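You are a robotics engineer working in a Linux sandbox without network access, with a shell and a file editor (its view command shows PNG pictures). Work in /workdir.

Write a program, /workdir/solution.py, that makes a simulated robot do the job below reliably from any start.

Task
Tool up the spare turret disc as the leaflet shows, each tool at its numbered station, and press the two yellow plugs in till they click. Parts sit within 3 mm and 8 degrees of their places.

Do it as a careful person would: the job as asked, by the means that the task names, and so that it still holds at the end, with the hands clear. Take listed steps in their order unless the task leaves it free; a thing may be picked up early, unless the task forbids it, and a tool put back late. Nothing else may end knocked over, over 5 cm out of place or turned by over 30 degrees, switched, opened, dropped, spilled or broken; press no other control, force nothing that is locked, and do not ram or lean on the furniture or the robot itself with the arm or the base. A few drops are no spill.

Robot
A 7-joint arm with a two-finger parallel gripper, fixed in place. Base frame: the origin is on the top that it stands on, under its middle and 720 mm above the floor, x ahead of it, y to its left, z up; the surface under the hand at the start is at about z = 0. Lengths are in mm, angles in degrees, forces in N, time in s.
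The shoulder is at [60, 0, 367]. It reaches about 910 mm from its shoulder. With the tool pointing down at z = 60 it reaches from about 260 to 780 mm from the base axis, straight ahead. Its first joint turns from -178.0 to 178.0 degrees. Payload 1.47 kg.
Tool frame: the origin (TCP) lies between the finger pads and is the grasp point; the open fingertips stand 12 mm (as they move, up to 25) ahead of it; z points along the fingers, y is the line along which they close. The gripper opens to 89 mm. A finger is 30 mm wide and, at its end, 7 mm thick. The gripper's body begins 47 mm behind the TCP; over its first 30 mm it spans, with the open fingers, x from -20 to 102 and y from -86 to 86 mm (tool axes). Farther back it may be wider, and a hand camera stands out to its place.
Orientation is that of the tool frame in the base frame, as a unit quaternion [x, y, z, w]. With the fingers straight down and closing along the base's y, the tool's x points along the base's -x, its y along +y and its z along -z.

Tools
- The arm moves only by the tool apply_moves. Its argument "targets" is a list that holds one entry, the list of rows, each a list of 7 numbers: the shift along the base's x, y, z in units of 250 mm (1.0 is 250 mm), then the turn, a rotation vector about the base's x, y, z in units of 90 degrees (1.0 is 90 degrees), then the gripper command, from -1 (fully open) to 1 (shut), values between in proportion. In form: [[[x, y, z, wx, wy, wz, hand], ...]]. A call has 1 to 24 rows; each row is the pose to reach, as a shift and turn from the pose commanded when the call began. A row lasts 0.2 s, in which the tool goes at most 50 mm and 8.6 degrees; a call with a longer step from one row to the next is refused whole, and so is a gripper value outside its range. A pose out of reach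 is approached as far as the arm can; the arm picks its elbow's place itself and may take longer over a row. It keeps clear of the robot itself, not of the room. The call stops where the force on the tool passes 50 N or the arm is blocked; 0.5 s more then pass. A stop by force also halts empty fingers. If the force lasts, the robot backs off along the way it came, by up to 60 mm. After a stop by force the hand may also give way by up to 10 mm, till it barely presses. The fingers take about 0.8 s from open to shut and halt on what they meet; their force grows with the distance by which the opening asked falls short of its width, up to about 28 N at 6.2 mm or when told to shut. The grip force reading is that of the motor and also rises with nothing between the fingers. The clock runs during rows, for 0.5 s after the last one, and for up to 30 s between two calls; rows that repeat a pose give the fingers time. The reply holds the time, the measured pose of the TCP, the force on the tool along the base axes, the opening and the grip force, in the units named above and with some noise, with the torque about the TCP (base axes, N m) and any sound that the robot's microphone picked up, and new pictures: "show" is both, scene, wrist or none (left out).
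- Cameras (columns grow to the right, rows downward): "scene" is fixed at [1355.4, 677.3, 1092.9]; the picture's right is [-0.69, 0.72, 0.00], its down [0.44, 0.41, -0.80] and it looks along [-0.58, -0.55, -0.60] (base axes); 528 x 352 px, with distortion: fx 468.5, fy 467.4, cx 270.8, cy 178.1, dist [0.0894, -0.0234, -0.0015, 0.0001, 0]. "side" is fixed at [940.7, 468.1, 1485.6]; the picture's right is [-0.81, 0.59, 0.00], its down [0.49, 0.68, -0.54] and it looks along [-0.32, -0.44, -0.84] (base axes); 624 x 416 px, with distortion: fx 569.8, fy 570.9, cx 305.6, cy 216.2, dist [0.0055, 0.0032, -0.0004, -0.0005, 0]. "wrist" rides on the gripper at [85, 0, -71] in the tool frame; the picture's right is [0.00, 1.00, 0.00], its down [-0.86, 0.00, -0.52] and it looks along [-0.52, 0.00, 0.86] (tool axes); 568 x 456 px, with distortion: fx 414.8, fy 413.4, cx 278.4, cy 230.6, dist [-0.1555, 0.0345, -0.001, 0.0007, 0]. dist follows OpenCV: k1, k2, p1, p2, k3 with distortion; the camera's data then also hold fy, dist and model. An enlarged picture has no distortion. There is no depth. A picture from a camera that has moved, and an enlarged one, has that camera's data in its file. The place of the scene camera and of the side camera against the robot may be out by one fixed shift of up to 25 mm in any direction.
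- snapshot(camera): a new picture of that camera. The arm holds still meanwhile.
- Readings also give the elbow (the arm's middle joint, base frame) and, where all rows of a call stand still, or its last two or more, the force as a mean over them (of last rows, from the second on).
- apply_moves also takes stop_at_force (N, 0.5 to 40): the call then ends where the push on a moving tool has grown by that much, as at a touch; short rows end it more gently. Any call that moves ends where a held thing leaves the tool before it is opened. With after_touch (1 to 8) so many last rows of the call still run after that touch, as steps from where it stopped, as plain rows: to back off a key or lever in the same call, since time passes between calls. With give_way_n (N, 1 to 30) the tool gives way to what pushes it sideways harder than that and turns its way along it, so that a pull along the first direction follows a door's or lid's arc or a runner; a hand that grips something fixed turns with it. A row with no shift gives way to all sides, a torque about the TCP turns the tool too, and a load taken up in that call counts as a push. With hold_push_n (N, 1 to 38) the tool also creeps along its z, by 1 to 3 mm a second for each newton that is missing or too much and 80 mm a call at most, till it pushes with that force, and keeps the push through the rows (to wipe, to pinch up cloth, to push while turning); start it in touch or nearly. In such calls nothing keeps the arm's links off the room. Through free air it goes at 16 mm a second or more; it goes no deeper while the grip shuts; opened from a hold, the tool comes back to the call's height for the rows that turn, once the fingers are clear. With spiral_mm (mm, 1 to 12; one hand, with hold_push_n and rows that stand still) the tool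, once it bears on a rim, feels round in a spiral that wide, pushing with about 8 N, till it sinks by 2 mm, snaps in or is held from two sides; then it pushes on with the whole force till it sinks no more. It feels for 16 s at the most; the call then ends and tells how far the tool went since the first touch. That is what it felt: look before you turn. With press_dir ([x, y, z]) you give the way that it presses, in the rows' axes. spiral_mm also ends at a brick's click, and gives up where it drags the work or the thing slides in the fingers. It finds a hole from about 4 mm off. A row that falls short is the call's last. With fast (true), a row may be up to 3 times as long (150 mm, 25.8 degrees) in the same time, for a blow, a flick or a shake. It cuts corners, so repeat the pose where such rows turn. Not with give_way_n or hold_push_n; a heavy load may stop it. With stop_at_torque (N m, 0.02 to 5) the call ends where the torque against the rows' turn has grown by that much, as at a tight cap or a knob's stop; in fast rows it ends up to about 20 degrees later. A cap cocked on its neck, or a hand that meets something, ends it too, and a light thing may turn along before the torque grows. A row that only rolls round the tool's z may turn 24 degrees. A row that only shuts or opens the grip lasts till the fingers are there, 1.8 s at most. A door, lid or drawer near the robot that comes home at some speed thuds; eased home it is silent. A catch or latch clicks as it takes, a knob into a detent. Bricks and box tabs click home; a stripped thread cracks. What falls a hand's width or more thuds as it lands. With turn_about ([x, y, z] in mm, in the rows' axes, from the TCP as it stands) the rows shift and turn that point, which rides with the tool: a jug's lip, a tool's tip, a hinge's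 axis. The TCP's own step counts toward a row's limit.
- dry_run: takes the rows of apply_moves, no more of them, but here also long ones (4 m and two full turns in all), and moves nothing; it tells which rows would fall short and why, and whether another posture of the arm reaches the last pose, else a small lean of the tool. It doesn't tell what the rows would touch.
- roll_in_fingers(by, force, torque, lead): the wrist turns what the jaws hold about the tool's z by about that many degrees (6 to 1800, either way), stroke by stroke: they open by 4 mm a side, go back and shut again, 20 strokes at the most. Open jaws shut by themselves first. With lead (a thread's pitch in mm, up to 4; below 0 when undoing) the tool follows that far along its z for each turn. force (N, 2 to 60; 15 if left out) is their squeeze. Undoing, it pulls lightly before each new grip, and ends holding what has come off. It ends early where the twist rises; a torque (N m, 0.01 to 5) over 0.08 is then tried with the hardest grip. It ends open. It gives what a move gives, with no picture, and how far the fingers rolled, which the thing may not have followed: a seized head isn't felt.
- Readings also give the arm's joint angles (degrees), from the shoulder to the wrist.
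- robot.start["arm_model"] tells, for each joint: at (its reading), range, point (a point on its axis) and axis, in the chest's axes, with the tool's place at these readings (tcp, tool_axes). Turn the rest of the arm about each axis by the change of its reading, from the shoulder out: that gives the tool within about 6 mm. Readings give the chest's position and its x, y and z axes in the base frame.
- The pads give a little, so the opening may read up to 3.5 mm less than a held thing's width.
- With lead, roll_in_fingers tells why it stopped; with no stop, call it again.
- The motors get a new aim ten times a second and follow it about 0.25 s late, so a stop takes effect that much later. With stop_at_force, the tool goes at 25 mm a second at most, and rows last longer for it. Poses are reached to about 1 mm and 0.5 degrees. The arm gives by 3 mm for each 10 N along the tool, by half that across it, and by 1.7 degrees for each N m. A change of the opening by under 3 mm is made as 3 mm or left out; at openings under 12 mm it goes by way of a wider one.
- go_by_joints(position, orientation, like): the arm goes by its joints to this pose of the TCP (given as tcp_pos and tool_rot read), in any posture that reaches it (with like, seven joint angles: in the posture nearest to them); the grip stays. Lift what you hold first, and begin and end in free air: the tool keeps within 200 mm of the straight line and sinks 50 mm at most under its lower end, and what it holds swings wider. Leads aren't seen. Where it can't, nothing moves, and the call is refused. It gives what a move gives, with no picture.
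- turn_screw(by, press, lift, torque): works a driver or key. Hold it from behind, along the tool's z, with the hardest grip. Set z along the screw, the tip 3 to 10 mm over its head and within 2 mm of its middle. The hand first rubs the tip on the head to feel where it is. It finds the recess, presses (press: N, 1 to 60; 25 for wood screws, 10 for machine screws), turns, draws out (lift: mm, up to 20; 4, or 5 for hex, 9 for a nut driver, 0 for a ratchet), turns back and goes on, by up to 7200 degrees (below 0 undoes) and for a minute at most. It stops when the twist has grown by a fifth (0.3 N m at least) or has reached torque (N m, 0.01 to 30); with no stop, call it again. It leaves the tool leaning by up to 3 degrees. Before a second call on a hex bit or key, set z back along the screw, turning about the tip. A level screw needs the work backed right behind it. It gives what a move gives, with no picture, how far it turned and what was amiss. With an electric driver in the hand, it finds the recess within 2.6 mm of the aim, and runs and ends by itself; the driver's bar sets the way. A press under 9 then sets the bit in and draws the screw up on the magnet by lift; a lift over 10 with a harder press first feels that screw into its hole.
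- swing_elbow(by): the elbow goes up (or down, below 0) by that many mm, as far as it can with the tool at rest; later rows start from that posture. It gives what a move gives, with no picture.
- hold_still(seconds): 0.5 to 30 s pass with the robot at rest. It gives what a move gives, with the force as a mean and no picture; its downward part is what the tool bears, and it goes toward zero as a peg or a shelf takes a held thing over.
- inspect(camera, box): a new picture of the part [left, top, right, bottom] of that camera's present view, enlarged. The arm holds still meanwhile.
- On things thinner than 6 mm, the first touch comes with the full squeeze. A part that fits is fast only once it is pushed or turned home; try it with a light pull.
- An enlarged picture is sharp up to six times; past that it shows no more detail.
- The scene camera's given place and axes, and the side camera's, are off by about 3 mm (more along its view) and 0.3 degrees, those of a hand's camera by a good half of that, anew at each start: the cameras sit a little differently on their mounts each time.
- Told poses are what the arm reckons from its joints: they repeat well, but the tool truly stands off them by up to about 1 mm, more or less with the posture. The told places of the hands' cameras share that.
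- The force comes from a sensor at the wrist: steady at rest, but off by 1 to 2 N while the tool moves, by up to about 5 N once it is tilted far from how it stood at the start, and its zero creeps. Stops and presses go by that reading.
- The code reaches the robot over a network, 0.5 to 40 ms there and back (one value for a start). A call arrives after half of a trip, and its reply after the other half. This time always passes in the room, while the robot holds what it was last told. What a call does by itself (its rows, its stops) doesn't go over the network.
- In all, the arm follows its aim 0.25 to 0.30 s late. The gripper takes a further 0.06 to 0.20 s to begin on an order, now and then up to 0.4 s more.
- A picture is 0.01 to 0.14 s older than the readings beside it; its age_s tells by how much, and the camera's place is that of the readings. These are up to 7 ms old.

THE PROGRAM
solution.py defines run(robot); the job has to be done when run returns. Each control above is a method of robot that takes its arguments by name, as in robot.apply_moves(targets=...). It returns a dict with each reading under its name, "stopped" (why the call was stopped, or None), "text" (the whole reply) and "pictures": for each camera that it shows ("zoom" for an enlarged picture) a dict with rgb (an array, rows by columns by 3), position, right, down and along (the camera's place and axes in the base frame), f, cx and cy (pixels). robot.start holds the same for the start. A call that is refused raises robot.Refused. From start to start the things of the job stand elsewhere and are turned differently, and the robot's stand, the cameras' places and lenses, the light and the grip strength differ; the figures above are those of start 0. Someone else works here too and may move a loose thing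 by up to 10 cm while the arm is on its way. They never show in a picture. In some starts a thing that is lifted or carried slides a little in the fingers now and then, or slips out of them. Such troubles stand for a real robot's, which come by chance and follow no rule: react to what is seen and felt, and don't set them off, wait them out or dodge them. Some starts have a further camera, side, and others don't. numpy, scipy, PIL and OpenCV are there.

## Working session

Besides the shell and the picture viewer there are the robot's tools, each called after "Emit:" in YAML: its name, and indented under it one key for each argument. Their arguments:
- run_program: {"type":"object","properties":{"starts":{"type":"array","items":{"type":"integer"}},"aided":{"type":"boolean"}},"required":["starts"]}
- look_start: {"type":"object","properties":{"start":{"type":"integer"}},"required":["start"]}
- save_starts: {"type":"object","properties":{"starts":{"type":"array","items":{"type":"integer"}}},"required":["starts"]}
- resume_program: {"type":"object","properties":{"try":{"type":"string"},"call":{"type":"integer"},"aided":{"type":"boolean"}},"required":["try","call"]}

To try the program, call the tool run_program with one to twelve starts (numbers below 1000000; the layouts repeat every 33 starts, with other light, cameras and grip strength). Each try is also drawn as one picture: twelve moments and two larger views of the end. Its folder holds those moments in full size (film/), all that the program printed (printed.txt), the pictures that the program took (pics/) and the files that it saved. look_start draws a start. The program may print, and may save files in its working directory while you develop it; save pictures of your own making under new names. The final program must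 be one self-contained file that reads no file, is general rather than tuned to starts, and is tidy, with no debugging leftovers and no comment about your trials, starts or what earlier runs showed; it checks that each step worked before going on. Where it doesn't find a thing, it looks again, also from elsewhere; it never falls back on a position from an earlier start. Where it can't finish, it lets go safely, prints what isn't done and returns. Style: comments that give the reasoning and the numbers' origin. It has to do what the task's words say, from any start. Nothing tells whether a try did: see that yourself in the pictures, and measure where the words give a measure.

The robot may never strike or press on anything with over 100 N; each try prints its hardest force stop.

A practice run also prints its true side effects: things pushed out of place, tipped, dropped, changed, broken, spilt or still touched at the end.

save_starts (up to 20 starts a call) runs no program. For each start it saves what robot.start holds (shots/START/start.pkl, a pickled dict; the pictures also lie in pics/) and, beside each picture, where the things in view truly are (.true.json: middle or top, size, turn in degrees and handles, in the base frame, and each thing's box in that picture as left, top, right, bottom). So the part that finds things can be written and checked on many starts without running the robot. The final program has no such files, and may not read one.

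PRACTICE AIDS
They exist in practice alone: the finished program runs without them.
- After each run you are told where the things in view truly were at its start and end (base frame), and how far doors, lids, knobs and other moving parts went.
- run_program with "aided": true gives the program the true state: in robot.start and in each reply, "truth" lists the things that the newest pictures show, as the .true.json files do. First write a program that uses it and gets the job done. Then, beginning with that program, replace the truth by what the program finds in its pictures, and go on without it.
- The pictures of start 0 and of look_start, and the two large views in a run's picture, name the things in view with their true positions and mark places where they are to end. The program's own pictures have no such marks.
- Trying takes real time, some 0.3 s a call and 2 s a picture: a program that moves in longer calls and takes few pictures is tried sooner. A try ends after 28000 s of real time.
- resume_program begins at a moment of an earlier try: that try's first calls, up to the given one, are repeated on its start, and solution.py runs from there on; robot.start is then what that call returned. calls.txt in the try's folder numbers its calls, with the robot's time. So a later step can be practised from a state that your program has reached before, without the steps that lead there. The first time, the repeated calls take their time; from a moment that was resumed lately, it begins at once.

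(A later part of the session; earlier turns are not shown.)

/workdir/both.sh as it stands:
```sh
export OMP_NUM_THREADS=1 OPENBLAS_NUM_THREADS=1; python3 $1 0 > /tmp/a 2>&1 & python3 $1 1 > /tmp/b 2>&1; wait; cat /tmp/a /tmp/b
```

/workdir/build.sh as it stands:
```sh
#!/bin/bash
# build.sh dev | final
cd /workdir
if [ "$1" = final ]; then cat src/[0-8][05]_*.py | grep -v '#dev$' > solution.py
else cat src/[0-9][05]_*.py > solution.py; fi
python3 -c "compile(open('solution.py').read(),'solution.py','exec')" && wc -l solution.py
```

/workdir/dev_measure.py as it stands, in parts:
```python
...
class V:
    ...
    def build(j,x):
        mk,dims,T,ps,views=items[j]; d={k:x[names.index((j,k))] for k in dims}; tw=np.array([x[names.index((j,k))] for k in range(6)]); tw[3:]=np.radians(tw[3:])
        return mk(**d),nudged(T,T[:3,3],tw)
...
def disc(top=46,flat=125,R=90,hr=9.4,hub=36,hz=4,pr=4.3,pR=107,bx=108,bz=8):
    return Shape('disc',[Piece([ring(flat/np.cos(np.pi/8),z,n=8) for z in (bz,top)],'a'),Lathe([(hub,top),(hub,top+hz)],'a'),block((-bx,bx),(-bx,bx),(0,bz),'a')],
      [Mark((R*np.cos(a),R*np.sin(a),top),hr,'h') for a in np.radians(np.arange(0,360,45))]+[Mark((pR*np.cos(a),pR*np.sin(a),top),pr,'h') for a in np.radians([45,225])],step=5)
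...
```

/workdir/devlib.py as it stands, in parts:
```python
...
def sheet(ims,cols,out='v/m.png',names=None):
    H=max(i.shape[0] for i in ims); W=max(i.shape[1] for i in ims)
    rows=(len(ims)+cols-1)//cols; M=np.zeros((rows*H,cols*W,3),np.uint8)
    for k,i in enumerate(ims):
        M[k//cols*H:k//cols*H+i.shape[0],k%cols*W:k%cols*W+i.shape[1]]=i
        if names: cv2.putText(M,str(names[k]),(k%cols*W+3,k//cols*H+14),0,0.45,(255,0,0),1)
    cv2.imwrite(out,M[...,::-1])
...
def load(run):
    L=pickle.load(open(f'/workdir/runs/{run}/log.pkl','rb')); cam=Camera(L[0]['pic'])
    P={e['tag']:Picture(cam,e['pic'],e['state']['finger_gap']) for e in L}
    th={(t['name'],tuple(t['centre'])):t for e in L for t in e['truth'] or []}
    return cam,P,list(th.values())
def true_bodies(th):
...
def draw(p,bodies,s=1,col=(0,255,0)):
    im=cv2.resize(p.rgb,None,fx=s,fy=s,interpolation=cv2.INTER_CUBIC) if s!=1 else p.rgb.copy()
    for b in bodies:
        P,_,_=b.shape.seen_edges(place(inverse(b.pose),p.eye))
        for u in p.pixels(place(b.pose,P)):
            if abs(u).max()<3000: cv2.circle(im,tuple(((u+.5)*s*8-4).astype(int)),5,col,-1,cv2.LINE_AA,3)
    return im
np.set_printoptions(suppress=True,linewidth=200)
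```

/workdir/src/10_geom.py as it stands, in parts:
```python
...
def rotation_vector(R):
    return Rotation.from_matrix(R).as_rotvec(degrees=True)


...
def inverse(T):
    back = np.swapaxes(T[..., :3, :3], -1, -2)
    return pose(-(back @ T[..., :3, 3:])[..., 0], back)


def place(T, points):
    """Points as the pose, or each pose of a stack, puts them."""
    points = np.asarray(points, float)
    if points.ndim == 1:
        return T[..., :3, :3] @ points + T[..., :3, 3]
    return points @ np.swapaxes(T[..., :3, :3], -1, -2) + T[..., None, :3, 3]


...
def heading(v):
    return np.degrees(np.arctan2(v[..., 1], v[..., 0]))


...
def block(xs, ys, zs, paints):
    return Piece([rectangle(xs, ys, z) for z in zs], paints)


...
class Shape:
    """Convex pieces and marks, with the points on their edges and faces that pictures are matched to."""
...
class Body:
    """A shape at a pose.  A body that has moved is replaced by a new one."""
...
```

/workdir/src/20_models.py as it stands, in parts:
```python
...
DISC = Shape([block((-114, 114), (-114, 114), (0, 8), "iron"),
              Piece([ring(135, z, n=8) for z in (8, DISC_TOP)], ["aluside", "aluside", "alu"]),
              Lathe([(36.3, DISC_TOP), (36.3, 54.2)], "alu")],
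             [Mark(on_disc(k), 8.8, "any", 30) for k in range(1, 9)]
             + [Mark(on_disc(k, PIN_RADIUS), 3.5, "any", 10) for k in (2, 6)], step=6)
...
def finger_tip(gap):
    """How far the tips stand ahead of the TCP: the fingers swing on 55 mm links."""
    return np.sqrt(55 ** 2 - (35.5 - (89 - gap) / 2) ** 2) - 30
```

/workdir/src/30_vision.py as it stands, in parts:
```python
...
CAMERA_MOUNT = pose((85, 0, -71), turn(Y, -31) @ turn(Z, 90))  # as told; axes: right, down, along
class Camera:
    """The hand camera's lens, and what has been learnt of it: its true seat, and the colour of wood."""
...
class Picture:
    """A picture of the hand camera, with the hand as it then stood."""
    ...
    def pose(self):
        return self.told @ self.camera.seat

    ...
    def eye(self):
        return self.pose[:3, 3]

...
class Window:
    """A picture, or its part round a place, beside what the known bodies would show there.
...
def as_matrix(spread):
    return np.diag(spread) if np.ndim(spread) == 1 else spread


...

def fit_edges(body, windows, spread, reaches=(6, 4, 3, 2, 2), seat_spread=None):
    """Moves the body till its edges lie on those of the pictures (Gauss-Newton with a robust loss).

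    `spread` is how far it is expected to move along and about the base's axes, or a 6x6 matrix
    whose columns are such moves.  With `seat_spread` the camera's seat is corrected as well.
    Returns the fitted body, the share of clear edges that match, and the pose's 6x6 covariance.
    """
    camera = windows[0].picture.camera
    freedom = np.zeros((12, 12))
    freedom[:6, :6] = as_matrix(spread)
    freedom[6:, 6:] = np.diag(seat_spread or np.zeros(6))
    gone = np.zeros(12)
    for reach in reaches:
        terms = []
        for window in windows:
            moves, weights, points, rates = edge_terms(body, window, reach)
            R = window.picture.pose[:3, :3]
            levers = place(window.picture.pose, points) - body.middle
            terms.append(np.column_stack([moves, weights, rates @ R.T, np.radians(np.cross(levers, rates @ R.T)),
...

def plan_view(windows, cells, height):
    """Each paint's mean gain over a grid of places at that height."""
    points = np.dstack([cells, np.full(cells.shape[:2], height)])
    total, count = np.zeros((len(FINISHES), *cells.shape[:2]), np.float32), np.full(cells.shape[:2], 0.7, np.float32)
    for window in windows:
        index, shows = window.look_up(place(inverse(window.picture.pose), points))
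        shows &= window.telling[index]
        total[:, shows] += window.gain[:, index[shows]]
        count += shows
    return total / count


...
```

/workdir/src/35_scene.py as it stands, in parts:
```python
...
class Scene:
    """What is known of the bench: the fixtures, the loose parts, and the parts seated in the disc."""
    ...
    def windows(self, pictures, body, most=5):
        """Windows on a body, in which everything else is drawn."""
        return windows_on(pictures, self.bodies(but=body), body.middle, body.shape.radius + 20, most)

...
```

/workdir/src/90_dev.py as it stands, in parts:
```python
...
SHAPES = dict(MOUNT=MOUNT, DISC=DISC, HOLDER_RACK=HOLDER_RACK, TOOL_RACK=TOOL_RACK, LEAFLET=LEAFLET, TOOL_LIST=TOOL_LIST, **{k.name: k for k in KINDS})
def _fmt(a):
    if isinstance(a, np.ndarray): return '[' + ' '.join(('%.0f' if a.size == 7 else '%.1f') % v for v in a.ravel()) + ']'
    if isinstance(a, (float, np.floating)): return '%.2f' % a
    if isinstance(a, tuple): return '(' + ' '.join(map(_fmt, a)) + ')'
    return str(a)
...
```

```bash
cd /workdir; head -90 runs/012_start0/log.txt | cut -c1-230; tail -1 runs/012_start0/log.txt; head -12 /tmp/ps.log
```

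```text
 25   27.4 fixture alu 0.94
 25   27.4 fixture orange 0.90
 25   27.4 fixture slate 0.81
 25   27.4 fixture paper 0.93
 25   27.4 fixture paper 0.93
 31   43.0 disc [299.4 -279.2 0.0] 89.93 0.33 [-3.6 -1.2 -3.1]
 31   43.0     survey spot drill [   7 -286   45] e[2.2 1.0 4.0] T0/0 dy0 (739.12 0.57)
 31   43.0     survey plug [ 618 -290   39] e[-0.8 0.0 3.5] T13/0 dy0 (1233.00 0.73)
 31   43.0     survey EXTRA countersink [432.9 -259.6 10.3] T84 (463.99 0.25)
 31   43.0     survey EXTRA spot drill [-54.6 -677.0 147.9] T89 (766.44 0.79)
 31   43.0 ==== plug at station 4
 35   70.0 kept 1 close pics [16, 17]
 35   70.0     close MISSING square holder [676.0, -399.0, 33.0] T0
 35   70.0     close plug [ 618 -290   39] e[-1.2 1.2 2.0] T0/0 dy0 (971.16 0.84 0.72)
 35   70.0     close plug [ 684 -290   39] e[-1.3 1.1 2.1] T0/0 dy0 (986.89 0.85 0.66)
 35   70.0 direct 1.57
 35   70.0 grasp 18 [0.0 -0.0 46.2] lean 0.00 0.00 gap 36.00 36.00 short 0.00 [-25 63 -0 62 -0 55 6] [-63 16 -0 146 -0 17 -3]
 37   75.5 kept 2 hover pics [18]
 37   75.5 hover [1.9 -0.0 0.0] 0.76 0.97 660.84
 44   88.8 kept 3 held pics [19]
 44   88.8 held [-0.3 -0.9 1.2] [-0.2 0.1 -0.0] 0.36 (0.59 515.43)
 44   88.8 hole [1.5 1.4 -0.0] 0.51
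 46   89.6 kept 4 held pics [20]
 46   89.6 held [0.1 -0.5 -0.2] [-0.1 -0.1 0.0] 0.62 (0.49 465.46)
 46   89.6 hole [1.1 1.5 -0.0] 0.44
 47   90.5 aim [-0.0 -0.2 19.3]
 48   92.0 left 6.42
 49   93.5   .. heard: snap
 49   93.5 left -1.47 0
 52   96.4 kept 5 after pics [21]
 52   96.4 after [0.4 -0.4 -0.4] 0.68 (0.95 533.87) yellow[236.0, -344.0, 53.0] y151 T0
 52   96.4 ==== plug at station 8
 56  103.1 kept 6 close pics [22, 23]
 56  103.1     close square holder [ 567 -336   33] e[-0.3 1.3 0.6] T0/0 dy-1 (3702.12 0.78 0.38)
 56  103.1     close plug [ 618 -290   39] e[-0.2 1.2 1.9] T3/0 dy0 (953.81 0.84 0.38)
 56  103.1 direct 1.50
 56  103.1 grasp 18 [-0.0 0.0 46.2] lean 3.64 0.00 gap 36.00 36.00 short 0.00 [-28 53 0 80 1 50 -7] [-35 15 -0 149 -0 16 -5]
 58  107.0 kept 7 hover pics [24]
 58  107.0 hover [0.1 0.1 0.0] 0.56 0.94 657.62
 65  117.1 kept 8 held pics [25]
 65  117.1 held [1.4 -0.8 0.3] [-0.1 2.2 0.0] 0.42 (0.60 492.98)
 65  117.1 hole [-0.3 0.7 -0.0] 0.50
 67  118.1 kept 9 held pics [26]
 67  118.1 held [0.5 -0.5 -0.1] [-0.2 0.9 0.0] 0.48 (0.46 466.59)
 67  118.1 hole [0.3 1.6 -0.0] 0.56
 68  119.0 aim [0.1 -0.2 19.1]
 69  120.5 left 6.74
 70  121.8   .. heard: snap
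 70  121.8 left -1.36 0
 73  124.7 kept 10 after pics [27]
 73  124.7 after [0.2 -0.5 0.1] 0.73 (0.95 543.60) yellow[364.0, -217.0, 53.0] y172 T0
 73  124.7 ==== square holder at station 2
 77  130.4 kept 11 close pics [28, 29]
 77  130.4     close square holder [ 676 -399   33] e[1.7 1.1 1.7] T3/0 dy0 (3100.88 0.66 0.32)
 81  136.6 kept 12 close pics [30, 31]
 81  136.6     close square holder [ 567 -336   33] e[0.5 1.6 0.5] T0/0 dy0 (3546.50 0.75 0.42)
 85  142.2 kept 13 close pics [32, 33]
 85  142.2     close square holder [ 676 -399   33] e[2.3 -0.3 -0.6] T0/0 dy0 (4311.60 0.84 0.54)
 89  148.9 kept 14 close pics [34, 35]
 89  148.9     close square holder [ 567 -336   33] e[-1.4 2.6 2.4] T5/0 dy1 (3604.50 0.79 0.38)
 93  153.8 kept 15 close pics [36, 37]
 93  153.8     close square holder [ 676 -399   33] e[1.0 2.7 -0.5] T0/0 dy0 (3876.20 0.86 0.57)
 97  161.3 kept 16 close pics [38, 39]
 97  161.3     close square holder [ 567 -336   33] e[-1.0 1.8 0.5] T0/0 dy0 (3410.32 0.77 0.40)
101  166.5 kept 17 close pics [40, 41]
101  166.5     close square holder [ 676 -399   33] e[0.1 1.7 0.0] T0/0 dy0 (3731.00 0.83 0.54)
105  171.6 kept 18 close pics [42, 43]
105  171.6     close square holder [ 567 -336   33] e[-0.5 2.2 0.8] T0/0 dy-0 (4099.73 0.84 0.47)
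105  171.6 TROUBLE no square holder was found
106  173.8 ==== square holder at station 2
110  178.1 kept 19 close pics [44, 45]
110  178.1     close square holder [ 676 -399   33] e[1.2 0.6 1.2] T0/0 dy1 (3445.03 0.73 0.44)
114  185.5 kept 20 close pics [46, 47]
114  185.5     close square holder [ 567 -336   33] e[-0.8 1.6 0.1] T0/0 dy1 (3811.31 0.83 0.37)
118  190.5 kept 21 close pics [48, 49]
118  190.5     close square holder [ 676 -399   33] e[1.9 1.5 0.7] T0/0 dy1 (3308.72 0.68 0.57)
123  198.2 kept 22 close pics [50, 51]
123  198.2     close square holder [ 567 -336   33] e[-0.6 2.2 -0.5] T0/0 dy1 (3657.45 0.79 0.36)
127  203.8 kept 23 close pics [52, 53]
127  203.8     close square holder [ 676 -399   33] e[0.2 2.0 -0.6] T0/0 dy0 (3708.18 0.84 0.54)
131  211.7 kept 24 close pics [54, 55]
131  211.7     close square holder [ 567 -336   33] e[-2.3 2.8 0.4] T3/0 dy1 (3640.61 0.81 0.37)
135  217.7 kept 25 close pics [56, 57]
135  217.7     close square holder [ 676 -399   33] e[1.1 2.1 0.2] T0/0 dy0 (3811.80 0.85 0.58)
139  224.6 kept 26 close pics [58, 59]
139  224.6     close square holder [ 567 -336   33] e[0.1 1.8 0.5] T0/0 dy1 (3654.96 0.78 0.40)
139  224.6 TROUBLE no square holder was found
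140  227.9 ==== square holder at station 2
144  233.2 kept 27 close pics [60, 61]
144  233.2     close square holder [ 676 -399   33] e[1.5 0.9 0.0] T0/0 dy0 (3431.32 0.70 0.59)
2202 4204.4 end: real 4250.55 cpu 544.04 MB 552
  PID   RSS %CPU CMD
    1 13008  0.2 /process_api --firecracker-init --addr 0.0.0.0:2024 --max-ws-buffer-size 32768 --block-local-connections --log-vsock-port 5002 --cont
  443  5048  0.0 bash /dev/fd/3

  PID   RSS %CPU CMD
    1 13356  0.2 /process_api --firecracker-init --addr 0.0.0.0:2024 --max-ws-buffer-size 32768 --block-local-connections --log-vsock-port 5002 --cont
  443  5048  0.0 bash /dev/fd/3

  PID   RSS %CPU CMD
```

```bash
cd /workdir
head -48 runs/012_start0/moves.txt | cut -c1-200; ls runs/012_start0/pics | head -5; ls runs/012_start0/pics | wc -l; cat runs/012_start0/pics/$(ls runs/012_start0/pics | grep json | sed -n 20p); du -sh runs; df -h /workdir | tail -1
```

```text
  1    2.0 7 [0.0 0.0 100.0] [0.0 0.0 0.0]  -> [250.5, -367.9, 427.0] [-0.1, -0.2, 0.2] 89.0 [-66 -13 3 114 1 79 117]
  2    5.4 13 [-190.5 31.5 82.4] [-11.8 11.8 89.3]  -> [60.6, -336.6, 508.7] [-0.5, 0.0, 0.3] 89.0 [-55 -42 -21 124 -18 82 18]
  4    7.4 7 [237.2 98.7 0.7] [-0.2 0.0 45.2]  -> [298.0, -237.3, 510.0] [0.6, 0.3, 0.4] 89.0 [-33 -38 -7 124 -6 79 6]
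  6    9.4 7 [98.3 237.2 -0.6] [0.6 0.1 44.8]  -> [395.6, -0.2, 508.7] [-0.2, 0.0, 0.0] 89.0 [-11 -38 7 124 6 79 -6]
  8   11.4 7 [-97.8 237.9 0.7] [-0.1 -0.4 44.9]  -> [297.2, 237.1, 509.4] [0.0, 0.3, 0.1] 89.0 [9 -42 21 124 19 82 -18]
 10   13.2 6 [121.7 190.4 -52.0] [9.4 -8.9 5.4]  -> [419.7, 427.4, 458.7] [-0.5, 0.1, 0.5] 89.0 [6 -7 41 112 7 46 -5]
 12   15.2 7 [164.9 -236.6 -1.3] [0.2 -0.1 -30.2]  -> [584.5, 191.1, 456.9] [0.2, 0.6, 0.8] 89.0 [-7 -6 26 112 4 45 -3]
 14   17.2 7 [25.3 -288.2 0.5] [-0.2 -0.0 -30.0]  -> [609.6, -98.2, 456.9] [-0.1, 0.0, 0.1] 89.0 [-20 -5 10 112 2 45 -1]
 16   19.2 7 [-121.9 -260.8 0.5] [0.2 0.1 -30.0]  -> [487.6, -358.2, 458.0] [-0.2, 0.2, 0.7] 89.0 [-34 -6 -6 112 -1 45 0]
 18   21.2 7 [-236.7 -166.5 -0.6] [-0.0 0.3 -30.0]  -> [250.6, -524.7, 456.9] [-0.1, -0.3, 0.5] 89.0 [-47 -6 -22 112 -3 45 2]
 20   23.2 7 [-287.5 -25.2 0.5] [0.0 -0.1 -30.2]  -> [-35.5, -549.5, 457.5] [-0.1, -0.1, 0.2] 89.0 [-68 -6 -30 112 -5 46 4]
 22   25.1 7 [-263.4 121.7 -0.1] [-0.2 -0.0 -29.7]  -> [-299.8, -427.9, 457.8] [-0.6, -0.2, 0.6] 89.0 [-81 -8 -46 112 -8 46 6]
 24   27.4 6 [122.0 190.0 51.6] [9.7 -8.7 -5.0]  -> [-177.7, -237.8, 509.2] [-0.3, -0.7, 0.0] 89.0 [-105 -41 -18 124 -16 81 15]
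 26   35.0 15 [476.8 -43.1 -259.2] [6.9 -13.8 -34.4]  -> [299.1, -280.9, 249.5] [0.0, 0.2, -0.2] 89.0 [-87 -16 37 144 13 50 110]
 28   39.0 17 [-0.0 0.0 0.5] [0.3 0.0 120.0]  -> [299.1, -281.3, 250.4] [0.1, 0.0, 0.1] 89.0 [-70 -14 20 144 6 49 -5]
 30   43.0 17 [-0.0 0.4 -0.4] [0.0 -0.3 119.9]  -> [299.6, -281.0, 250.0] [-0.3, 0.1, 0.1] 89.0 [-56 -13 6 144 2 49 -121]
 32   66.5 10 [381.8 26.6 -79.8] [0.1 0.1 22.4]  -> [680.6, -254.2, 171.2] [-0.2, -0.2, 0.0] 89.0 [-30 50 12 69 -11 62 -109]
 34   70.0 10 [-55.0 -111.7 -35.0] [58.4 -18.5 -36.0]  -> [625.9, -364.9, 134.9] [-0.5, 0.4, 0.4] 89.0 [-64 74 31 54 29 74 -116]
 36   75.5 15 [56.8 76.0 15.4] [-12.1 64.4 -75.6]  -> [682.8, -288.8, 150.2] [0.1, 0.0, 0.2] 35.5 [-19 56 -10 62 9 62 2]
 38   80.1 2 [1.8 -0.1 -79.9] [0.1 -0.0 0.2] {'stop_at_force': 7} -> [684.6, -289.5, 70.5] [0.0, 0.2, 0.1] 35.5 [-20 64 -9 60 9 56 2]
 39   81.5 1 [0.0 0.0 0.0] [0.0 0.0 0.0]  -> [684.7, -289.5, 70.7] [-0.1, 0.2, 0.6] 17.9 [-20 64 -9 60 9 56 2]
 40   82.6 3 [0.0 0.0 35.0] [-0.0 0.0 -0.0]  -> [684.8, -289.7, 105.6] [-0.1, -0.2, -0.3] 17.9 [-20 61 -9 61 9 59 2]
 41   84.2 1 [0.0 0.0 35.8] [-0.0 0.0 -0.0]  -> [684.1, -290.3, 140.2] [0.1, -0.1, 0.0] 17.9 [-20 58 -9 61 9 62 2]
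 42   87.1 12 [-448.2 -52.7 1.2] [0.1 -0.1 -29.2]  -> [236.0, -342.0, 141.1] [-0.4, -0.1, -0.3] 17.9 [-36 6 -27 146 6 28 -7]
 43   88.8 1 [-0.1 -1.0 -19.7] [-0.1 -0.1 0.0]  -> [236.8, -343.3, 123.0] [-0.5, -0.3, -0.2] 17.9 [-36 10 -25 146 10 25 -10]
 45   89.6 1 [-0.1 0.8 -15.4] [-0.0 0.0 0.2]  -> [236.1, -342.6, 107.1] [-0.5, 0.3, -0.5] 17.9 [-37 13 -23 146 14 23 -13]
 47   90.5 1 [-0.4 0.0 -4.6] [-0.1 -0.1 0.2]  -> [235.8, -342.8, 102.8] [-0.1, -0.1, 0.2] 17.9 [-38 14 -23 146 15 22 -14]
 48   92.0 1 [0.0 0.0 -21.3] [-0.0 -0.0 0.0] {'stop_at_force': 8} -> [236.4, -344.0, 89.9] [-0.1, -0.4, 0.8] 17.9 [-39 16 -21 146 18 20 -16] stopped in row 1: the force on the tool changed by as much 
 49   93.5 1 [0.0 0.0 -18.4] [-0.0 -0.0 0.0] {'stop_at_force': 30} -> [236.9, -344.5, 82.0] [-2.5, 6.8, 26.4] 17.9 [-41 18 -19 145 20 18 -18] heard: snap
 50   95.1 1 [0.0 0.0 0.0] [0.0 0.0 0.0]  -> [236.9, -344.4, 82.0] [-0.1, 0.4, 0.2] 35.5 [-41 18 -19 145 20 18 -18]
 51   96.4 4 [0.0 0.0 75.0] [0.0 -0.0 0.0]  -> [235.7, -342.9, 146.8] [-0.4, -0.2, 0.0] 35.5 [-35 5 -27 146 6 29 -7]
 53   99.7 13 [411.4 73.6 24.7] [-0.4 0.3 92.6]  -> [647.8, -269.6, 171.5] [-0.3, -0.1, -0.1] 89.0 [-25 44 0 79 -1 57 -57]
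 55  103.1 14 [-17.0 -52.4 -0.0] [0.2 -0.4 -100.0]  -> [630.9, -321.9, 171.7] [0.0, -0.3, 0.3] 89.0 [-17 47 -18 76 15 59 30]
 57  107.0 7 [-11.6 31.9 -21.7] [3.4 2.0 45.7]  -> [619.0, -290.3, 149.6] [-0.1, -0.3, 0.4] 35.5 [-21 46 -9 80 8 58 -11]
 59  110.8 2 [0.4 0.4 -79.6] [0.1 0.2 -0.0] {'stop_at_force': 7} -> [619.2, -289.9, 70.1] [-0.2, -0.3, 0.1] 35.2 [-22 54 -8 80 9 50 -11]
 60  112.2 1 [0.0 0.0 0.0] [0.0 0.0 0.0]  -> [619.0, -289.6, 70.2] [-0.4, 0.2, 0.0] 17.9 [-22 54 -8 80 9 51 -11]
 61  113.3 3 [0.0 0.0 35.0] [0.0 0.0 0.0]  -> [618.6, -289.8, 105.6] [-0.2, -0.1, 0.1] 17.9 [-22 50 -8 80 9 54 -11]
 62  114.2 1 [0.0 0.0 36.1] [0.0 0.0 -0.0]  -> [619.4, -289.3, 141.8] [-0.5, 0.1, 0.4] 17.9 [-22 46 -8 80 8 58 -11]
 63  116.2 7 [-256.4 73.7 -0.5] [-2.6 -2.6 -8.6]  -> [362.7, -215.4, 140.4] [-0.3, -0.2, 0.2] 17.9 [-20 4 -16 149 2 28 -8]
 64  117.1 1 [0.3 -0.2 -19.1] [-0.3 -0.2 -0.2]  -> [363.3, -216.0, 121.9] [-0.4, -0.1, 0.1] 17.9 [-20 7 -15 149 5 24 -9]
 66  118.1 1 [-0.7 0.2 -15.3] [1.3 2.0 0.2]  -> [362.8, -215.8, 106.0] [-0.2, 0.1, -0.2] 17.9 [-20 11 -14 148 6 24 -10]
 68  119.0 1 [0.3 0.2 -4.5] [0.7 0.7 -0.0]  -> [363.2, -215.8, 101.6] [-0.3, 0.2, 0.1] 17.9 [-21 12 -14 146 7 25 -11]
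 69  120.5 1 [0.0 0.0 -21.1] [-0.0 -0.0 -0.0] {'stop_at_force': 8} -> [364.0, -216.1, 89.2] [1.1, -2.1, 0.4] 17.9 [-21 15 -13 146 9 22 -12] stopped in row 1: the force on the tool changed by as much a
 70  121.8 1 [0.0 0.0 -18.7] [0.0 0.0 0.0] {'stop_at_force': 30} -> [364.2, -216.7, 81.1] [-4.4, 4.1, 27.3] 17.9 [-22 17 -12 146 10 21 -13] heard: snap
 71  123.4 1 [0.0 0.0 0.0] [0.0 0.0 0.0]  -> [364.0, -216.6, 81.1] [-0.4, 0.0, 0.1] 35.5 [-22 16 -12 146 10 21 -13]
 72  124.7 4 [0.0 0.0 75.0] [0.0 0.0 0.0]  -> [362.7, -215.8, 145.3] [-0.6, -0.1, -0.2] 35.5 [-20 4 -16 146 2 33 -7]
 74  128.2 10 [261.1 -106.7 -14.9] [-43.3 -46.6 -22.8]  -> [623.3, -322.7, 130.6] [-0.5, -0.5, 1.3] 89.0 [12 60 -32 113 42 -32 15]
 76  130.4 8 [55.7 -78.2 38.7] [32.1 31.9 19.3]  -> [678.3, -400.2, 168.1] [0.0, 0.6, -1.0] 89.0 [-22 55 -17 67 18 46 -7]
000_scene.json
000_scene.png
000_side.json
000_side.png
000_wrist.json
1992
{"position": [614.4, -379.7, 244.6], "right": [0.7974, -0.6034, 0.0022], "down": [-0.5265, -0.6976, -0.4861], "along": [0.2949, 0.3865, -0.8739], "f": 414.8, "cx": 278.4, "cy": 230.6, "fy": 413.4, "dist": [-0.1555, 0.0345, -0.001, 0.0007, 0], "model": "radial", "age_s": 0.103}814M	runs
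/dev/vda        252G  2.4G   79G   3% /
```

```bash
cd /workdir && grep -c "did not get there" runs/012_start0/log.txt; grep -E "\.\." runs/012_start0/log.txt | cut -c12-140 | sort | uniq -c | sort -rn | head -5
python3 - <<'EOF'
import re,numpy as np
J=np.array([[float(v) for v in re.findall(r'\[([-\d ]+)\]',l)[-1].split()] for l in open('/workdir/runs/012_start0/moves.txt') if re.findall(r'\[([-\d ]+)\]',l)])
print(J.min(0),J.max(0),np.percentile(abs(J[:,2]),[50,90,99]))
EOF
cat >> devlib.py <<'EOF'
import json
def shot(run,n):
    j=json.load(open(f'/workdir/runs/{run}/pics/{n:03d}_wrist.json')); j['rgb']=cv2.imread(f'/workdir/runs/{run}/pics/{n:03d}_wrist.png')[...,::-1].copy(); return j
def unpack(e):
    if isinstance(e[0],str): return Body(SHAPES[e[0]],e[1])
    l,w,_=e[0]; return Body(Shape([block((-l,l),(-w,w),(-30,0),'wood')]),e[1])
def kept(run,n):
    d=pickle.load(open(glob.glob(f'/workdir/runs/{run}/kept/{n:03d}_*')[0],'rb'))
    cam=Camera(shot(run,1)); cam.seat=d['seat']; cam.wood=d['wood']
    sc=Scene(); sc.fixtures=[unpack(e) for e in d['fixtures']]; sc.table=sc.fixtures[1]; sc.disc=Body(DISC,d['disc'])
    sc.loose=[unpack(e) for e in d['loose']]; sc.seated={k:unpack(e) for k,e in enumerate(d['seated'])}
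    d['held']=d['held'] and unpack(d['held'])
    return sc,[Picture(cam,shot(run,k),g) for k,g in d['shots']],d
def seat6(cam): return np.r_[cam.seat[:3,3],rotation_vector(cam.seat[:3,:3])].round(2)
EOF
cat > t3.py <<'EOF'
from devlib import *
run='012_start0'
sc,pics,d=kept(run,11); cam=pics[0].camera; print('as run',seat6(cam),sc.disc.pose[:3,3])
P={n:Picture(cam,shot(run,n),89) for n in list(range(1,16))+list(range(28,90))}
def cal(ns,label):
    cam.seat=np.eye(4)
    W=[w for n in ns for w in sc.windows([P[n]],sc.disc)]
    b,m,_=fit_edges(sc.disc,W,(3,3,0,0,0,2),(10,8,6,4,3,2,2),(2,2,2,.3,.3,.3))
    print(label,len(W),seat6(cam),b.pose[:3,3].round(1),round(m,2)); return b
cal([13,14,15],'cal only'); cal(range(1,16),'cal+survey'); cal(range(28,90),'close')
b=cal(list(range(28,90))+[13,14,15],'all')
for n in (13,14,15):
    f,m,_=fit_edges(b,sc.windows([P[n]],sc.disc),(3,3,3,0,0,2),(8,6,4,3,2)); print(n,shot(run,n)['age_s'],(f.pose-b.pose)[:3,3].round(1),(heading(f.pose[:3,0])-heading(b.pose[:3,0])).round(2),round(m,2))
EOF
python3 t3.py
```

```text
0
      2   .. heard: snap
[-105.  -42. -112.   40.  -41.  -66. -140.] [102.  96.  69. 163.  82.  92. 117.] [ 60.  92. 108.]Traceback (most recent call last):
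  File "/workdir/t3.py", line 3, in <module>
    sc,pics,d=kept(run,11); cam=pics[0].camera; print('as run',seat6(cam),sc.disc.pose[:3,3])
              ~~~~^^^^^^^^
  File "/workdir/devlib.py", line 44, in kept
    cam=Camera(shot(run,1)); cam.seat=d['seat']; cam.wood=d['wood']
               ~~~~^^^^^^^
  File "/workdir/devlib.py", line 38, in shot
    j=json.load(open(f'/workdir/runs/{run}/pics/{n:03d}_wrist.json')); j['rgb']=cv2.imread(f'/workdir/runs/{run}/pics/{n:03d}_wrist.png')[...,::-1].copy(); return j
                ~~~~^^^^^^^^^^^^^^^^^^^^^^^^^^^^^^^^^^^^^^^^^^^^^^^^
FileNotFoundError: [Errno 2] No such file or directory: '/workdir/runs/012_start0/pics/001_wrist.json'
```

```bash
cd /workdir && ls runs/012_start0/pics | sed -n '5,20p;1985,1992p'; sed -n 1,8p runs/012_start0/calls.txt
```

```text
000_wrist.json
000_wrist.png
004_wrist.json
004_wrist.png
006_wrist.json
006_wrist.png
008_wrist.json
008_wrist.png
011_wrist.json
011_wrist.png
013_wrist.json
013_wrist.png
015_wrist.json
015_wrist.png
018_wrist.json
018_wrist.png
992_wrist.json
992_wrist.png
994_wrist.json
994_wrist.png
996_wrist.json
996_wrist.png
998_wrist.json
998_wrist.png
1 2.0 s apply_moves
2 5.4 s apply_moves
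3 5.4 s snapshot
4 7.4 s apply_moves
5 7.4 s snapshot
6 9.4 s apply_moves
7 9.4 s snapshot
8 11.4 s apply_moves
```

```bash
cd /workdir && python3 - <<'EOF'
s=open('devlib.py').read()
s=s.replace('''def shot(run,n):
    j=json.load(open(f'/workdir/runs/{run}/pics/{n:03d}_wrist.json')); j['rgb']=cv2.imread(f'/workdir/runs/{run}/pics/{n:03d}_wrist.png')[...,::-1].copy(); return j''',
'''def shot(run,n):
    f=sorted(glob.glob(f'/workdir/runs/{run}/pics/*_wrist.json'),key=lambda f:int(f.split('/')[-1].split('_')[0]))[n]
    j=json.load(open(f)); j['rgb']=cv2.imread(f[:-4]+'png')[...,::-1].copy(); return j''')
open('devlib.py','w').write(s)
EOF
python3 t3.py
```

```text
as run [-3.58 -1.2  -3.15 -0.25  0.21  0.24] [ 299.43258442 -279.19905743    0.        ]
cal only 3 [-1.7  -0.46 -3.2  -0.11 -0.09  0.01] [ 299.4 -279.1    0. ] 0.73
cal+survey 12 [-2.92 -0.8  -2.88 -0.18  0.11  0.18] [ 299.5 -279.3    0. ] 0.51
close 22 [ 0.54 -2.95 -1.6  -0.51 -0.33 -0.11] [ 297.8 -280.9    0. ] 0.49
all 25 [-0.96 -0.64 -1.95 -0.09 -0.24  0.05] [ 298.9 -279.     0. ] 0.43
13 0.089 [ 1.  -0.1 -1.6] -0.11 0.72
14 0.105 [ 0.3  0.2 -1. ] -0.01 0.73
15 0.111 [ 0.4 -0.4 -1.1] 0.03 0.75
```

```bash
cd /workdir && cat > t3.py <<'EOF'
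from devlib import *
ims=[]
for k in (0,3):
    s=pickle.load(open(f'shots/{k}/start.pkl','rb')); sh=s['pictures']['wrist']; cam=Camera(sh); p=Picture(cam,sh,89)
    tip=finger_tip(89)
    F=Shape([block((-15,15),sorted((sd*44.5,sd*51.5)),(tip-38,tip),'black') for sd in (1,-1)],step=1.5)
    g=(255*(p.rgb/255.)**0.5).astype(np.uint8); p.rgb=g
    im=draw(p,[Body(F,p.hand.pose)],4)
    ims+=[im[4*250:4*456,0:4*180],im[4*250:4*456,4*380:4*560]]
sheet(ims[:2],2)
EOF
python3 t3.py
```

```text
(no output)
```

View /workdir/v/m.png

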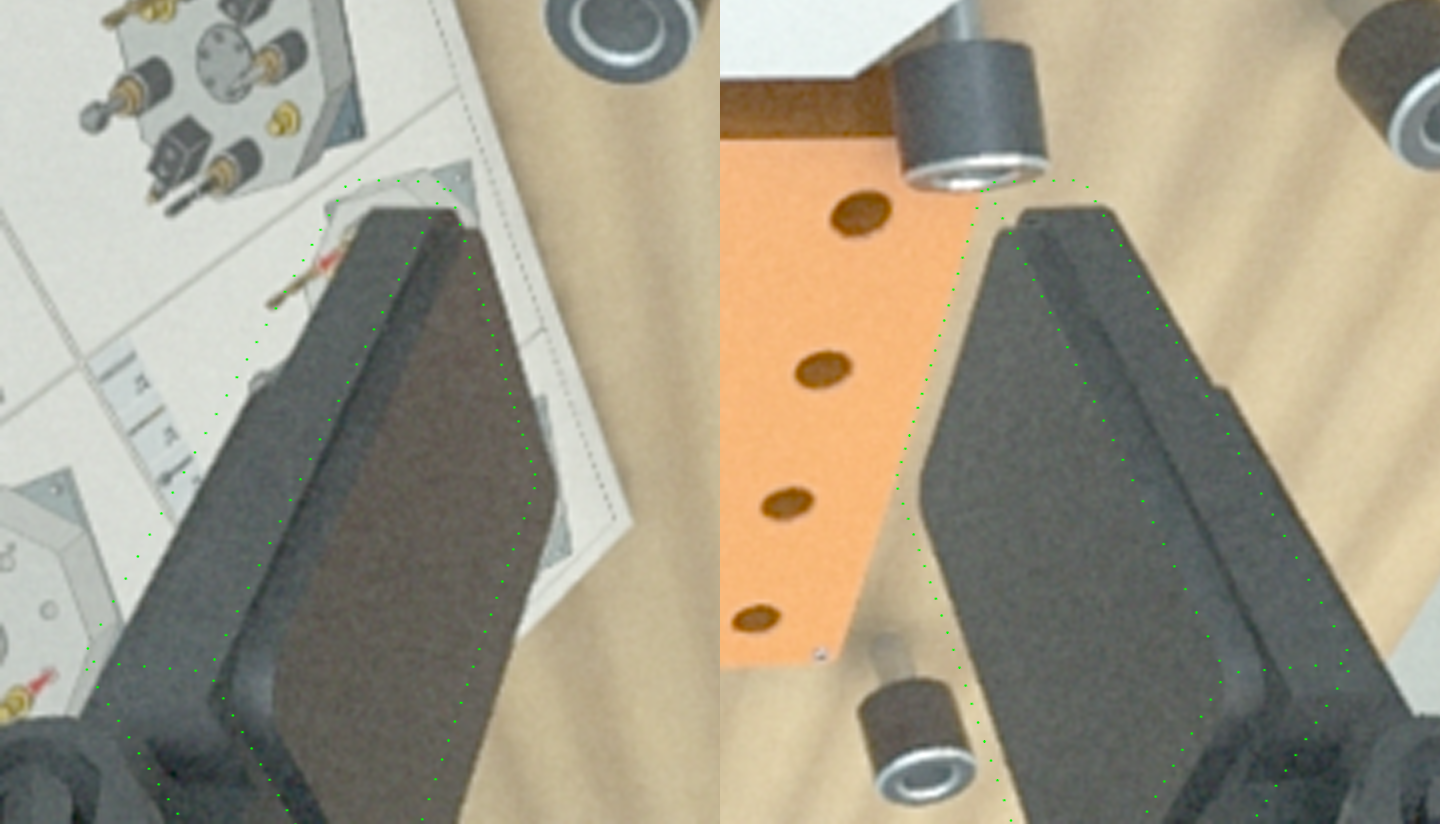

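```bash
cd /workdir && cat > t3.py <<'EOF'
from devlib import *
def pads(x0,z0):
    P=[]
    for sd in (1,-1):
        ys=sorted((sd*44.5,sd*46.))
        P+=[block((x0,15),ys,(z0-36,z0),'black'),block((10,17),sorted((sd*43,sd*52)),(z0-45,z0+2),'any'),block((x0+0.01,15),sorted((sd*45.,sd*52)),(z0-45,z0-0.01),'any'),block((x0-2,17),sorted((sd*43,sd*52)),(z0-45,z0-30),'any')]
    return Shape(P,step=1.5)
x0,z0=-15,11.5
for it in range(3):
    F=pads(x0,z0); S=[]
    for k in range(40):
        s=pickle.load(open(f'shots/{k}/start.pkl','rb')); sh=s['pictures']['wrist']; cam=Camera(sh) if k==0 else cam; cam.seat=np.eye(4); p=Picture(cam,sh,89)
        b=Body(F,p.hand.pose); b,m,_=fit_edges(b,[Window(p,[])],np.zeros(6),(16,12,8,5,3,2),(2,2,2,0,0,0))
        S.append([*cam.seat[:3,3],m,s['finger_gap']])
        if k==0 and it==2: p.rgb=(255*(p.rgb/255.)**0.5).astype(np.uint8); im=draw(p,[b],4); sheet([im[4*250:4*456,0:4*180],im[4*250:4*456,4*380:4*560]],2)
    S=np.array(S); med=np.mean(S[:,:3],0); t=CAMERA_MOUNT[:3,:3]@med; print(x0,z0,med.round(2),t.round(2),S.std(0).round(2),S[:,3].min()); x0-=t[0]; z0-=t[2]
print(S.round(2))
EOF
python3 t3.py
```

```text
-15 11.5 [-0.02 -0.03  0.73] [-0.35 -0.02  0.65] [0.92 0.99 2.3  0.08 0.08] 0.493621535620122
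-14.647627205867494 10.85441457748624 [-0.03  0.    0.02] [-0.01 -0.03  0.02] [0.93 1.   2.31 0.07 0.08] 0.5253921746715864
-14.634081434581795 10.839049258489691 [-0.03 -0.    0.  ] [-0.   -0.03  0.  ] [0.93 1.   2.31 0.07 0.08] 0.5142519348713823
[[-1.72 -1.13 -1.87  0.92 89.  ]
 [ 1.43  2.45  3.11  0.89 88.8 ]
 [-0.77  1.98  2.28  0.94 88.8 ]
 [-0.32 -0.09 -3.48  0.89 88.8 ]
 [-0.7   0.21  0.53  0.91 88.9 ]
 [ 0.51 -0.51 -1.76  0.88 89.  ]
 [ 0.45  0.15  3.49  0.92 88.7 ]
 [ 0.48  0.64 -3.64  0.93 88.7 ]
 [-2.1   1.08  0.46  0.91 88.8 ]
 [ 0.42  0.01  0.46  0.9  88.8 ]
 [ 1.57  0.06  3.28  0.89 88.9 ]
 [-0.33  0.38 -1.35  0.93 88.8 ]
 [-0.83  0.14  1.1   0.93 88.7 ]
 [-0.43 -0.56 -0.52  0.91 88.7 ]
 [-0.91  1.65  1.1   0.94 88.7 ]
 [-0.43  0.51  3.38  0.92 88.8 ]
 [-0.75  1.47  1.18  0.87 88.9 ]
 [ 0.58 -0.87 -2.9   0.93 88.7 ]
 [ 0.54  1.09  1.    0.94 88.9 ]
 [-1.18  0.45 -2.11  0.94 88.8 ]
 [ 0.14 -0.97 -4.41  0.91 88.9 ]
 [ 0.9  -0.45  0.17  0.92 88.9 ]
 [-0.25  0.09  1.58  0.94 88.8 ]
 [ 0.02 -1.43 -0.57  0.88 88.8 ]
 [ 0.62 -0.32  3.21  0.92 88.9 ]
 [-0.77 -0.49  0.01  0.83 88.8 ]
 [-0.04  0.12 -2.05  0.89 88.7 ]
 [ 0.13  0.53 -1.    0.93 88.7 ]
 [ 0.95 -0.66 -5.09  0.93 88.9 ]
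 [ 0.   -2.63 -3.77  0.51 88.8 ]
 [-1.4  -0.85  1.97  0.91 88.8 ]
 [-0.62 -0.4   1.16  0.91 88.8 ]
 [-1.87 -0.52  0.35  0.72 88.8 ]
 [ 1.66 -0.75  1.68  0.96 88.7 ]
 [ 1.58 -1.05  0.46  0.84 88.8 ]
 [ 0.04  1.46 -3.21  0.9  88.8 ]
 [ 0.56  0.38  1.5   0.95 88.8 ]
 [ 1.02 -0.13  0.42  0.93 88.9 ]
 [ 0.92 -1.5   0.44  0.88 88.8 ]
 [-0.17  0.45  3.47  0.92 88.8 ]]
```

View /workdir/v/m.png

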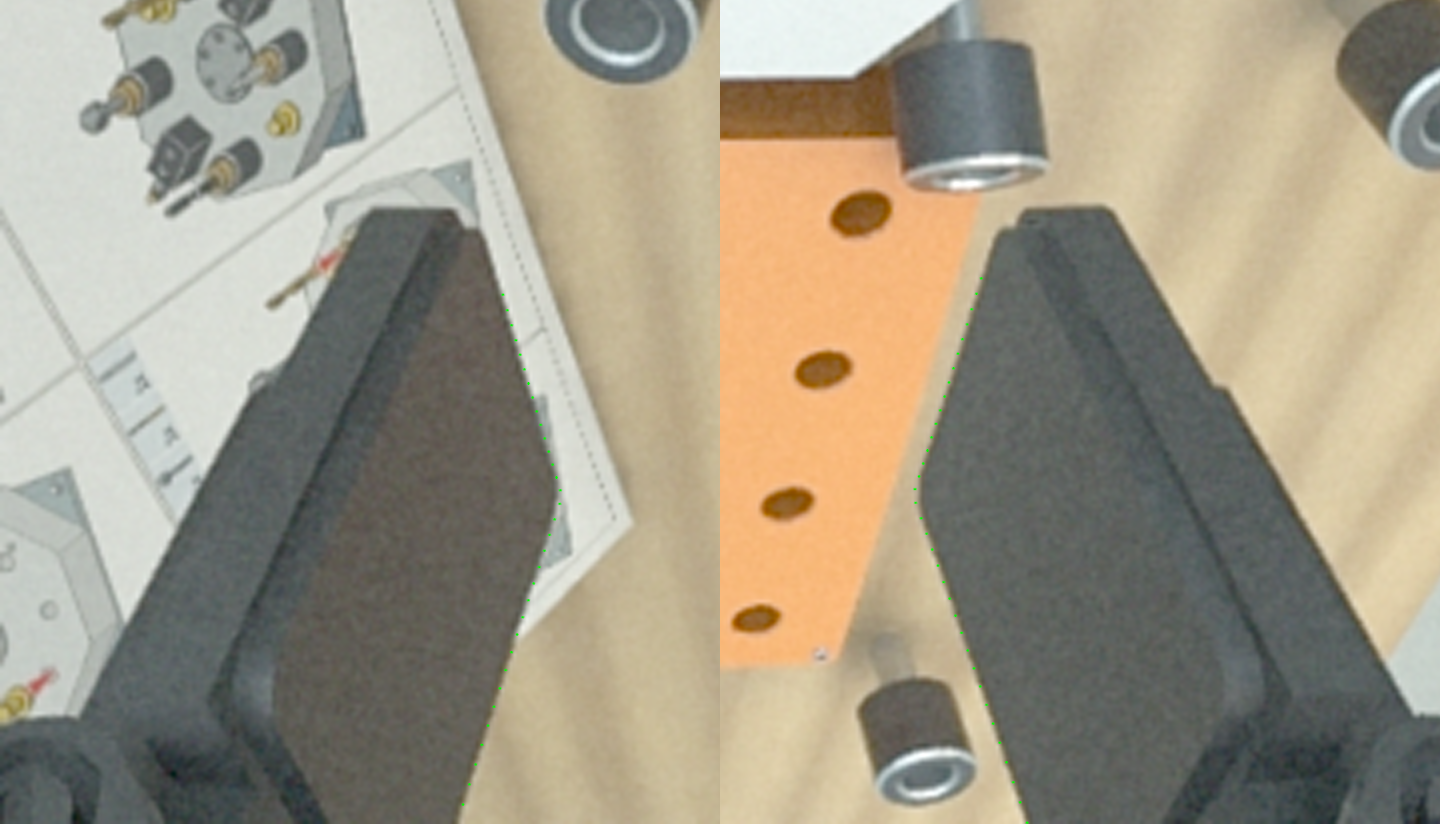

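```bash
cd /workdir && python3 - <<'EOF'
p='src/20_models.py'; s=open(p).read()
s+='''

def open_pads():
    """The pads of the open hand, in the tool frame; all is masked but the two edges that stand against the bench."""
    pieces = []
    for side in (1, -1):
        pieces += [block((-14.6, 15), sorted((side * 44.5, side * 46)), (-25, 10.85), "black"),
                   block((-14.59, 15), sorted((side * 45, side * 52)), (-34, 10.84), "any"),
                   block((10, 17), sorted((side * 43, side * 52)), (-34, 13), "any"),
                   block((-17, 17), sorted((side * 43, side * 52)), (-34, -19), "any")]
    return Shape(pieces, step=1.5)
'''
open(p,'w').write(s)
p='src/30_vision.py'; s=open(p).read()
s=s.replace("freedom[6:, 6:] = np.diag(seat_spread or np.zeros(6))","freedom[6:, 6:] = as_matrix(seat_spread)")
s=s.replace("reaches=(6, 4, 3, 2, 2), seat_spread=None)","reaches=(6, 4, 3, 2, 2), seat_spread=(0,) * 6)")
s=s.replace('''def plan_view(''','''def seat_camera(pictures, body, windows_for):
    """Finds how the camera truly sits on the hand, and returns the body fitted with that.

    The open fingers tell its shift.  A body seen with the hand turned several ways tells its tilt.
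    """
    camera, pads, seats = pictures[0].camera, open_pads(), []
    for picture in pictures:
        camera.seat = np.eye(4)
        fit_edges(Body(pads, picture.hand.pose), [Window(picture, [])], np.zeros(6), (16, 12, 8, 5, 3, 2), (3, 3, 6, 0, 0, 0))
        seats.append(camera.seat)
    camera.seat = np.median(seats, axis=0)
    tilts = np.zeros((6, 6))  # about the finger tips, which so stay where they were seen
    tilts[:, 3:] = 0.3 * np.vstack([np.radians(np.cross(place(inverse(CAMERA_MOUNT), (-15, 0, 10)), np.eye(3))).T, np.eye(3)])
    return fit_edges(body, windows_for(), (3, 3, 1, 0, 0, 2), (10, 8, 6, 4, 3, 2, 2), tilts)[0]


def plan_view(''')
open(p,'w').write(s)
EOF
cat > t3.py <<'EOF'
from devlib import *
for r in sorted(glob.glob('runs/011_*'))[int(sys.argv[1])::2]:
    cam,P,th=load(r[5:]); pics=[p for k,p in P.items() if k[0]=='s']; cal=[p for k,p in P.items() if k[0]=='c']
    sc=Scene(); B=true_bodies(th); sc.fixtures=[B[1],B[0],B[3],B[4]]; sc.disc=B[2]; t=time.time()
    b=seat_camera(pics[::2]+cal,sc.disc,lambda:sc.windows(cal,sc.disc)); t=time.time()-t
    o=[]
    for p in cal:
        f,m,_=fit_edges(b,sc.windows([p],sc.disc),(3,3,3,0,0,2),(8,6,4,3,2)); o.append(_fmt((f.pose-b.pose)[:3,3]))
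    print(r[9:],seat6(cam),(b.pose-sc.disc.pose)[:3,3].round(1),*o,round(t,1))
EOF
sed -i 's/^np.set_printoptions/_fmt=_fmt; np.set_printoptions/' devlib.py; bash both.sh t3.py
```

```text
Traceback (most recent call last):
  File "/workdir/t3.py", line 8, in <module>
    f,m,_=fit_edges(b,sc.windows([p],sc.disc),(3,3,3,0,0,2),(8,6,4,3,2)); o.append(_fmt((f.pose-b.pose)[:3,3]))
                                                                                   ^^^^
NameError: name '_fmt' is not defined
Traceback (most recent call last):
  File "/workdir/t3.py", line 8, in <module>
    f,m,_=fit_edges(b,sc.windows([p],sc.disc),(3,3,3,0,0,2),(8,6,4,3,2)); o.append(_fmt((f.pose-b.pose)[:3,3]))
                                                                                   ^^^^
NameError: name '_fmt' is not defined
```

```bash
cd /workdir && sed -i 's/^_fmt=_fmt; np.set_printoptions/fmt=_fmt; np.set_printoptions/' devlib.py; sed -i 's/_fmt/fmt/' t3.py; bash both.sh t3.py
```

```text
start0 [-1.65 -1.76 -1.74 -0.26 -0.04 -0.02] [-0.4  1.1 -1.4] [-0.2 0.1 -0.1] [0.3 0.2 -0.1] [-0.1 -0.3 -0.1] 0.4
start14 [-0.97  1.94  0.93  0.16  0.04  0.05] [-0.1  0.3 -1.3] [0.1 0.0 0.5] [0.0 -0.1 0.1] [-0.0 -0.1 -0.7] 0.4
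start2 [-0.71  2.23  2.12  0.13 -0.02  0.02] [ 0.4 -0.  -1.2] [-0.2 -0.1 0.2] [0.0 0.0 0.1] [0.0 -0.1 -0.2] 0.4
start25 [-0.63 -0.49 -0.02  0.03 -0.1  -0.05] [ 0.4  0.2 -1.2] [-0.1 0.0 0.1] [0.1 0.1 -0.0] [0.1 -0.2 -0.2] 0.4
start3 [-0.41  0.36 -3.79  0.23  0.05  0.04] [-0.3 -0.1 -1.3] [0.2 -0.1 -0.1] [-0.1 -0.0 0.0] [0.0 0.1 -0.1] 0.3
start5 [ 0.41 -0.13 -1.99  0.19  0.06  0.04] [-0.3 -1.3 -0.9] [0.1 -0.0 -0.2] [-0.3 -0.1 -0.2] [-0.1 0.2 0.2] 0.3
start13 [-0.69  0.12 -0.87  0.34  0.17  0.13] [-0.6 -0.1 -1.1] [-0.4 0.0 0.0] [0.1 0.3 -0.1] [0.0 -0.4 -0.1] 0.4
start15 [-0.32  0.14  3.46 -0.16 -0.07 -0.04] [ 0.2  0.5 -1.3] [-0.1 0.0 0.3] [0.1 -0.0 0.0] [-0.0 -0.1 -0.3] 0.3
start21 [ 0.91 -0.13 -0.05  0.18  0.01  0.03] [-0.  -0.3 -0.9] [0.0 0.1 -0.1] [0.1 -0.1 0.2] [-0.0 -0.1 -0.1] 0.6
start27 [ 0.02  0.89 -1.21  0.19  0.08  0.08] [-0.4 -0.8 -1. ] [-0.1 0.1 -0.2] [0.1 0.0 -0.0] [-0.0 -0.1 0.0] 0.3
start4 [-0.82  0.36  0.4   0.1   0.08  0.06] [-1.3  0.3 -2.1] [0.0 -0.2 0.1] [-0.2 0.1 -0.2] [0.1 0.2 -0.2] 0.3
start51 [-0.16  0.5   1.39 -0.07 -0.04 -0.03] [ 0.1 -0.2 -0.9] [0.1 -0.0 -0.0] [-0.1 0.0 -0.0] [0.0 0.1 0.0] 0.3
```

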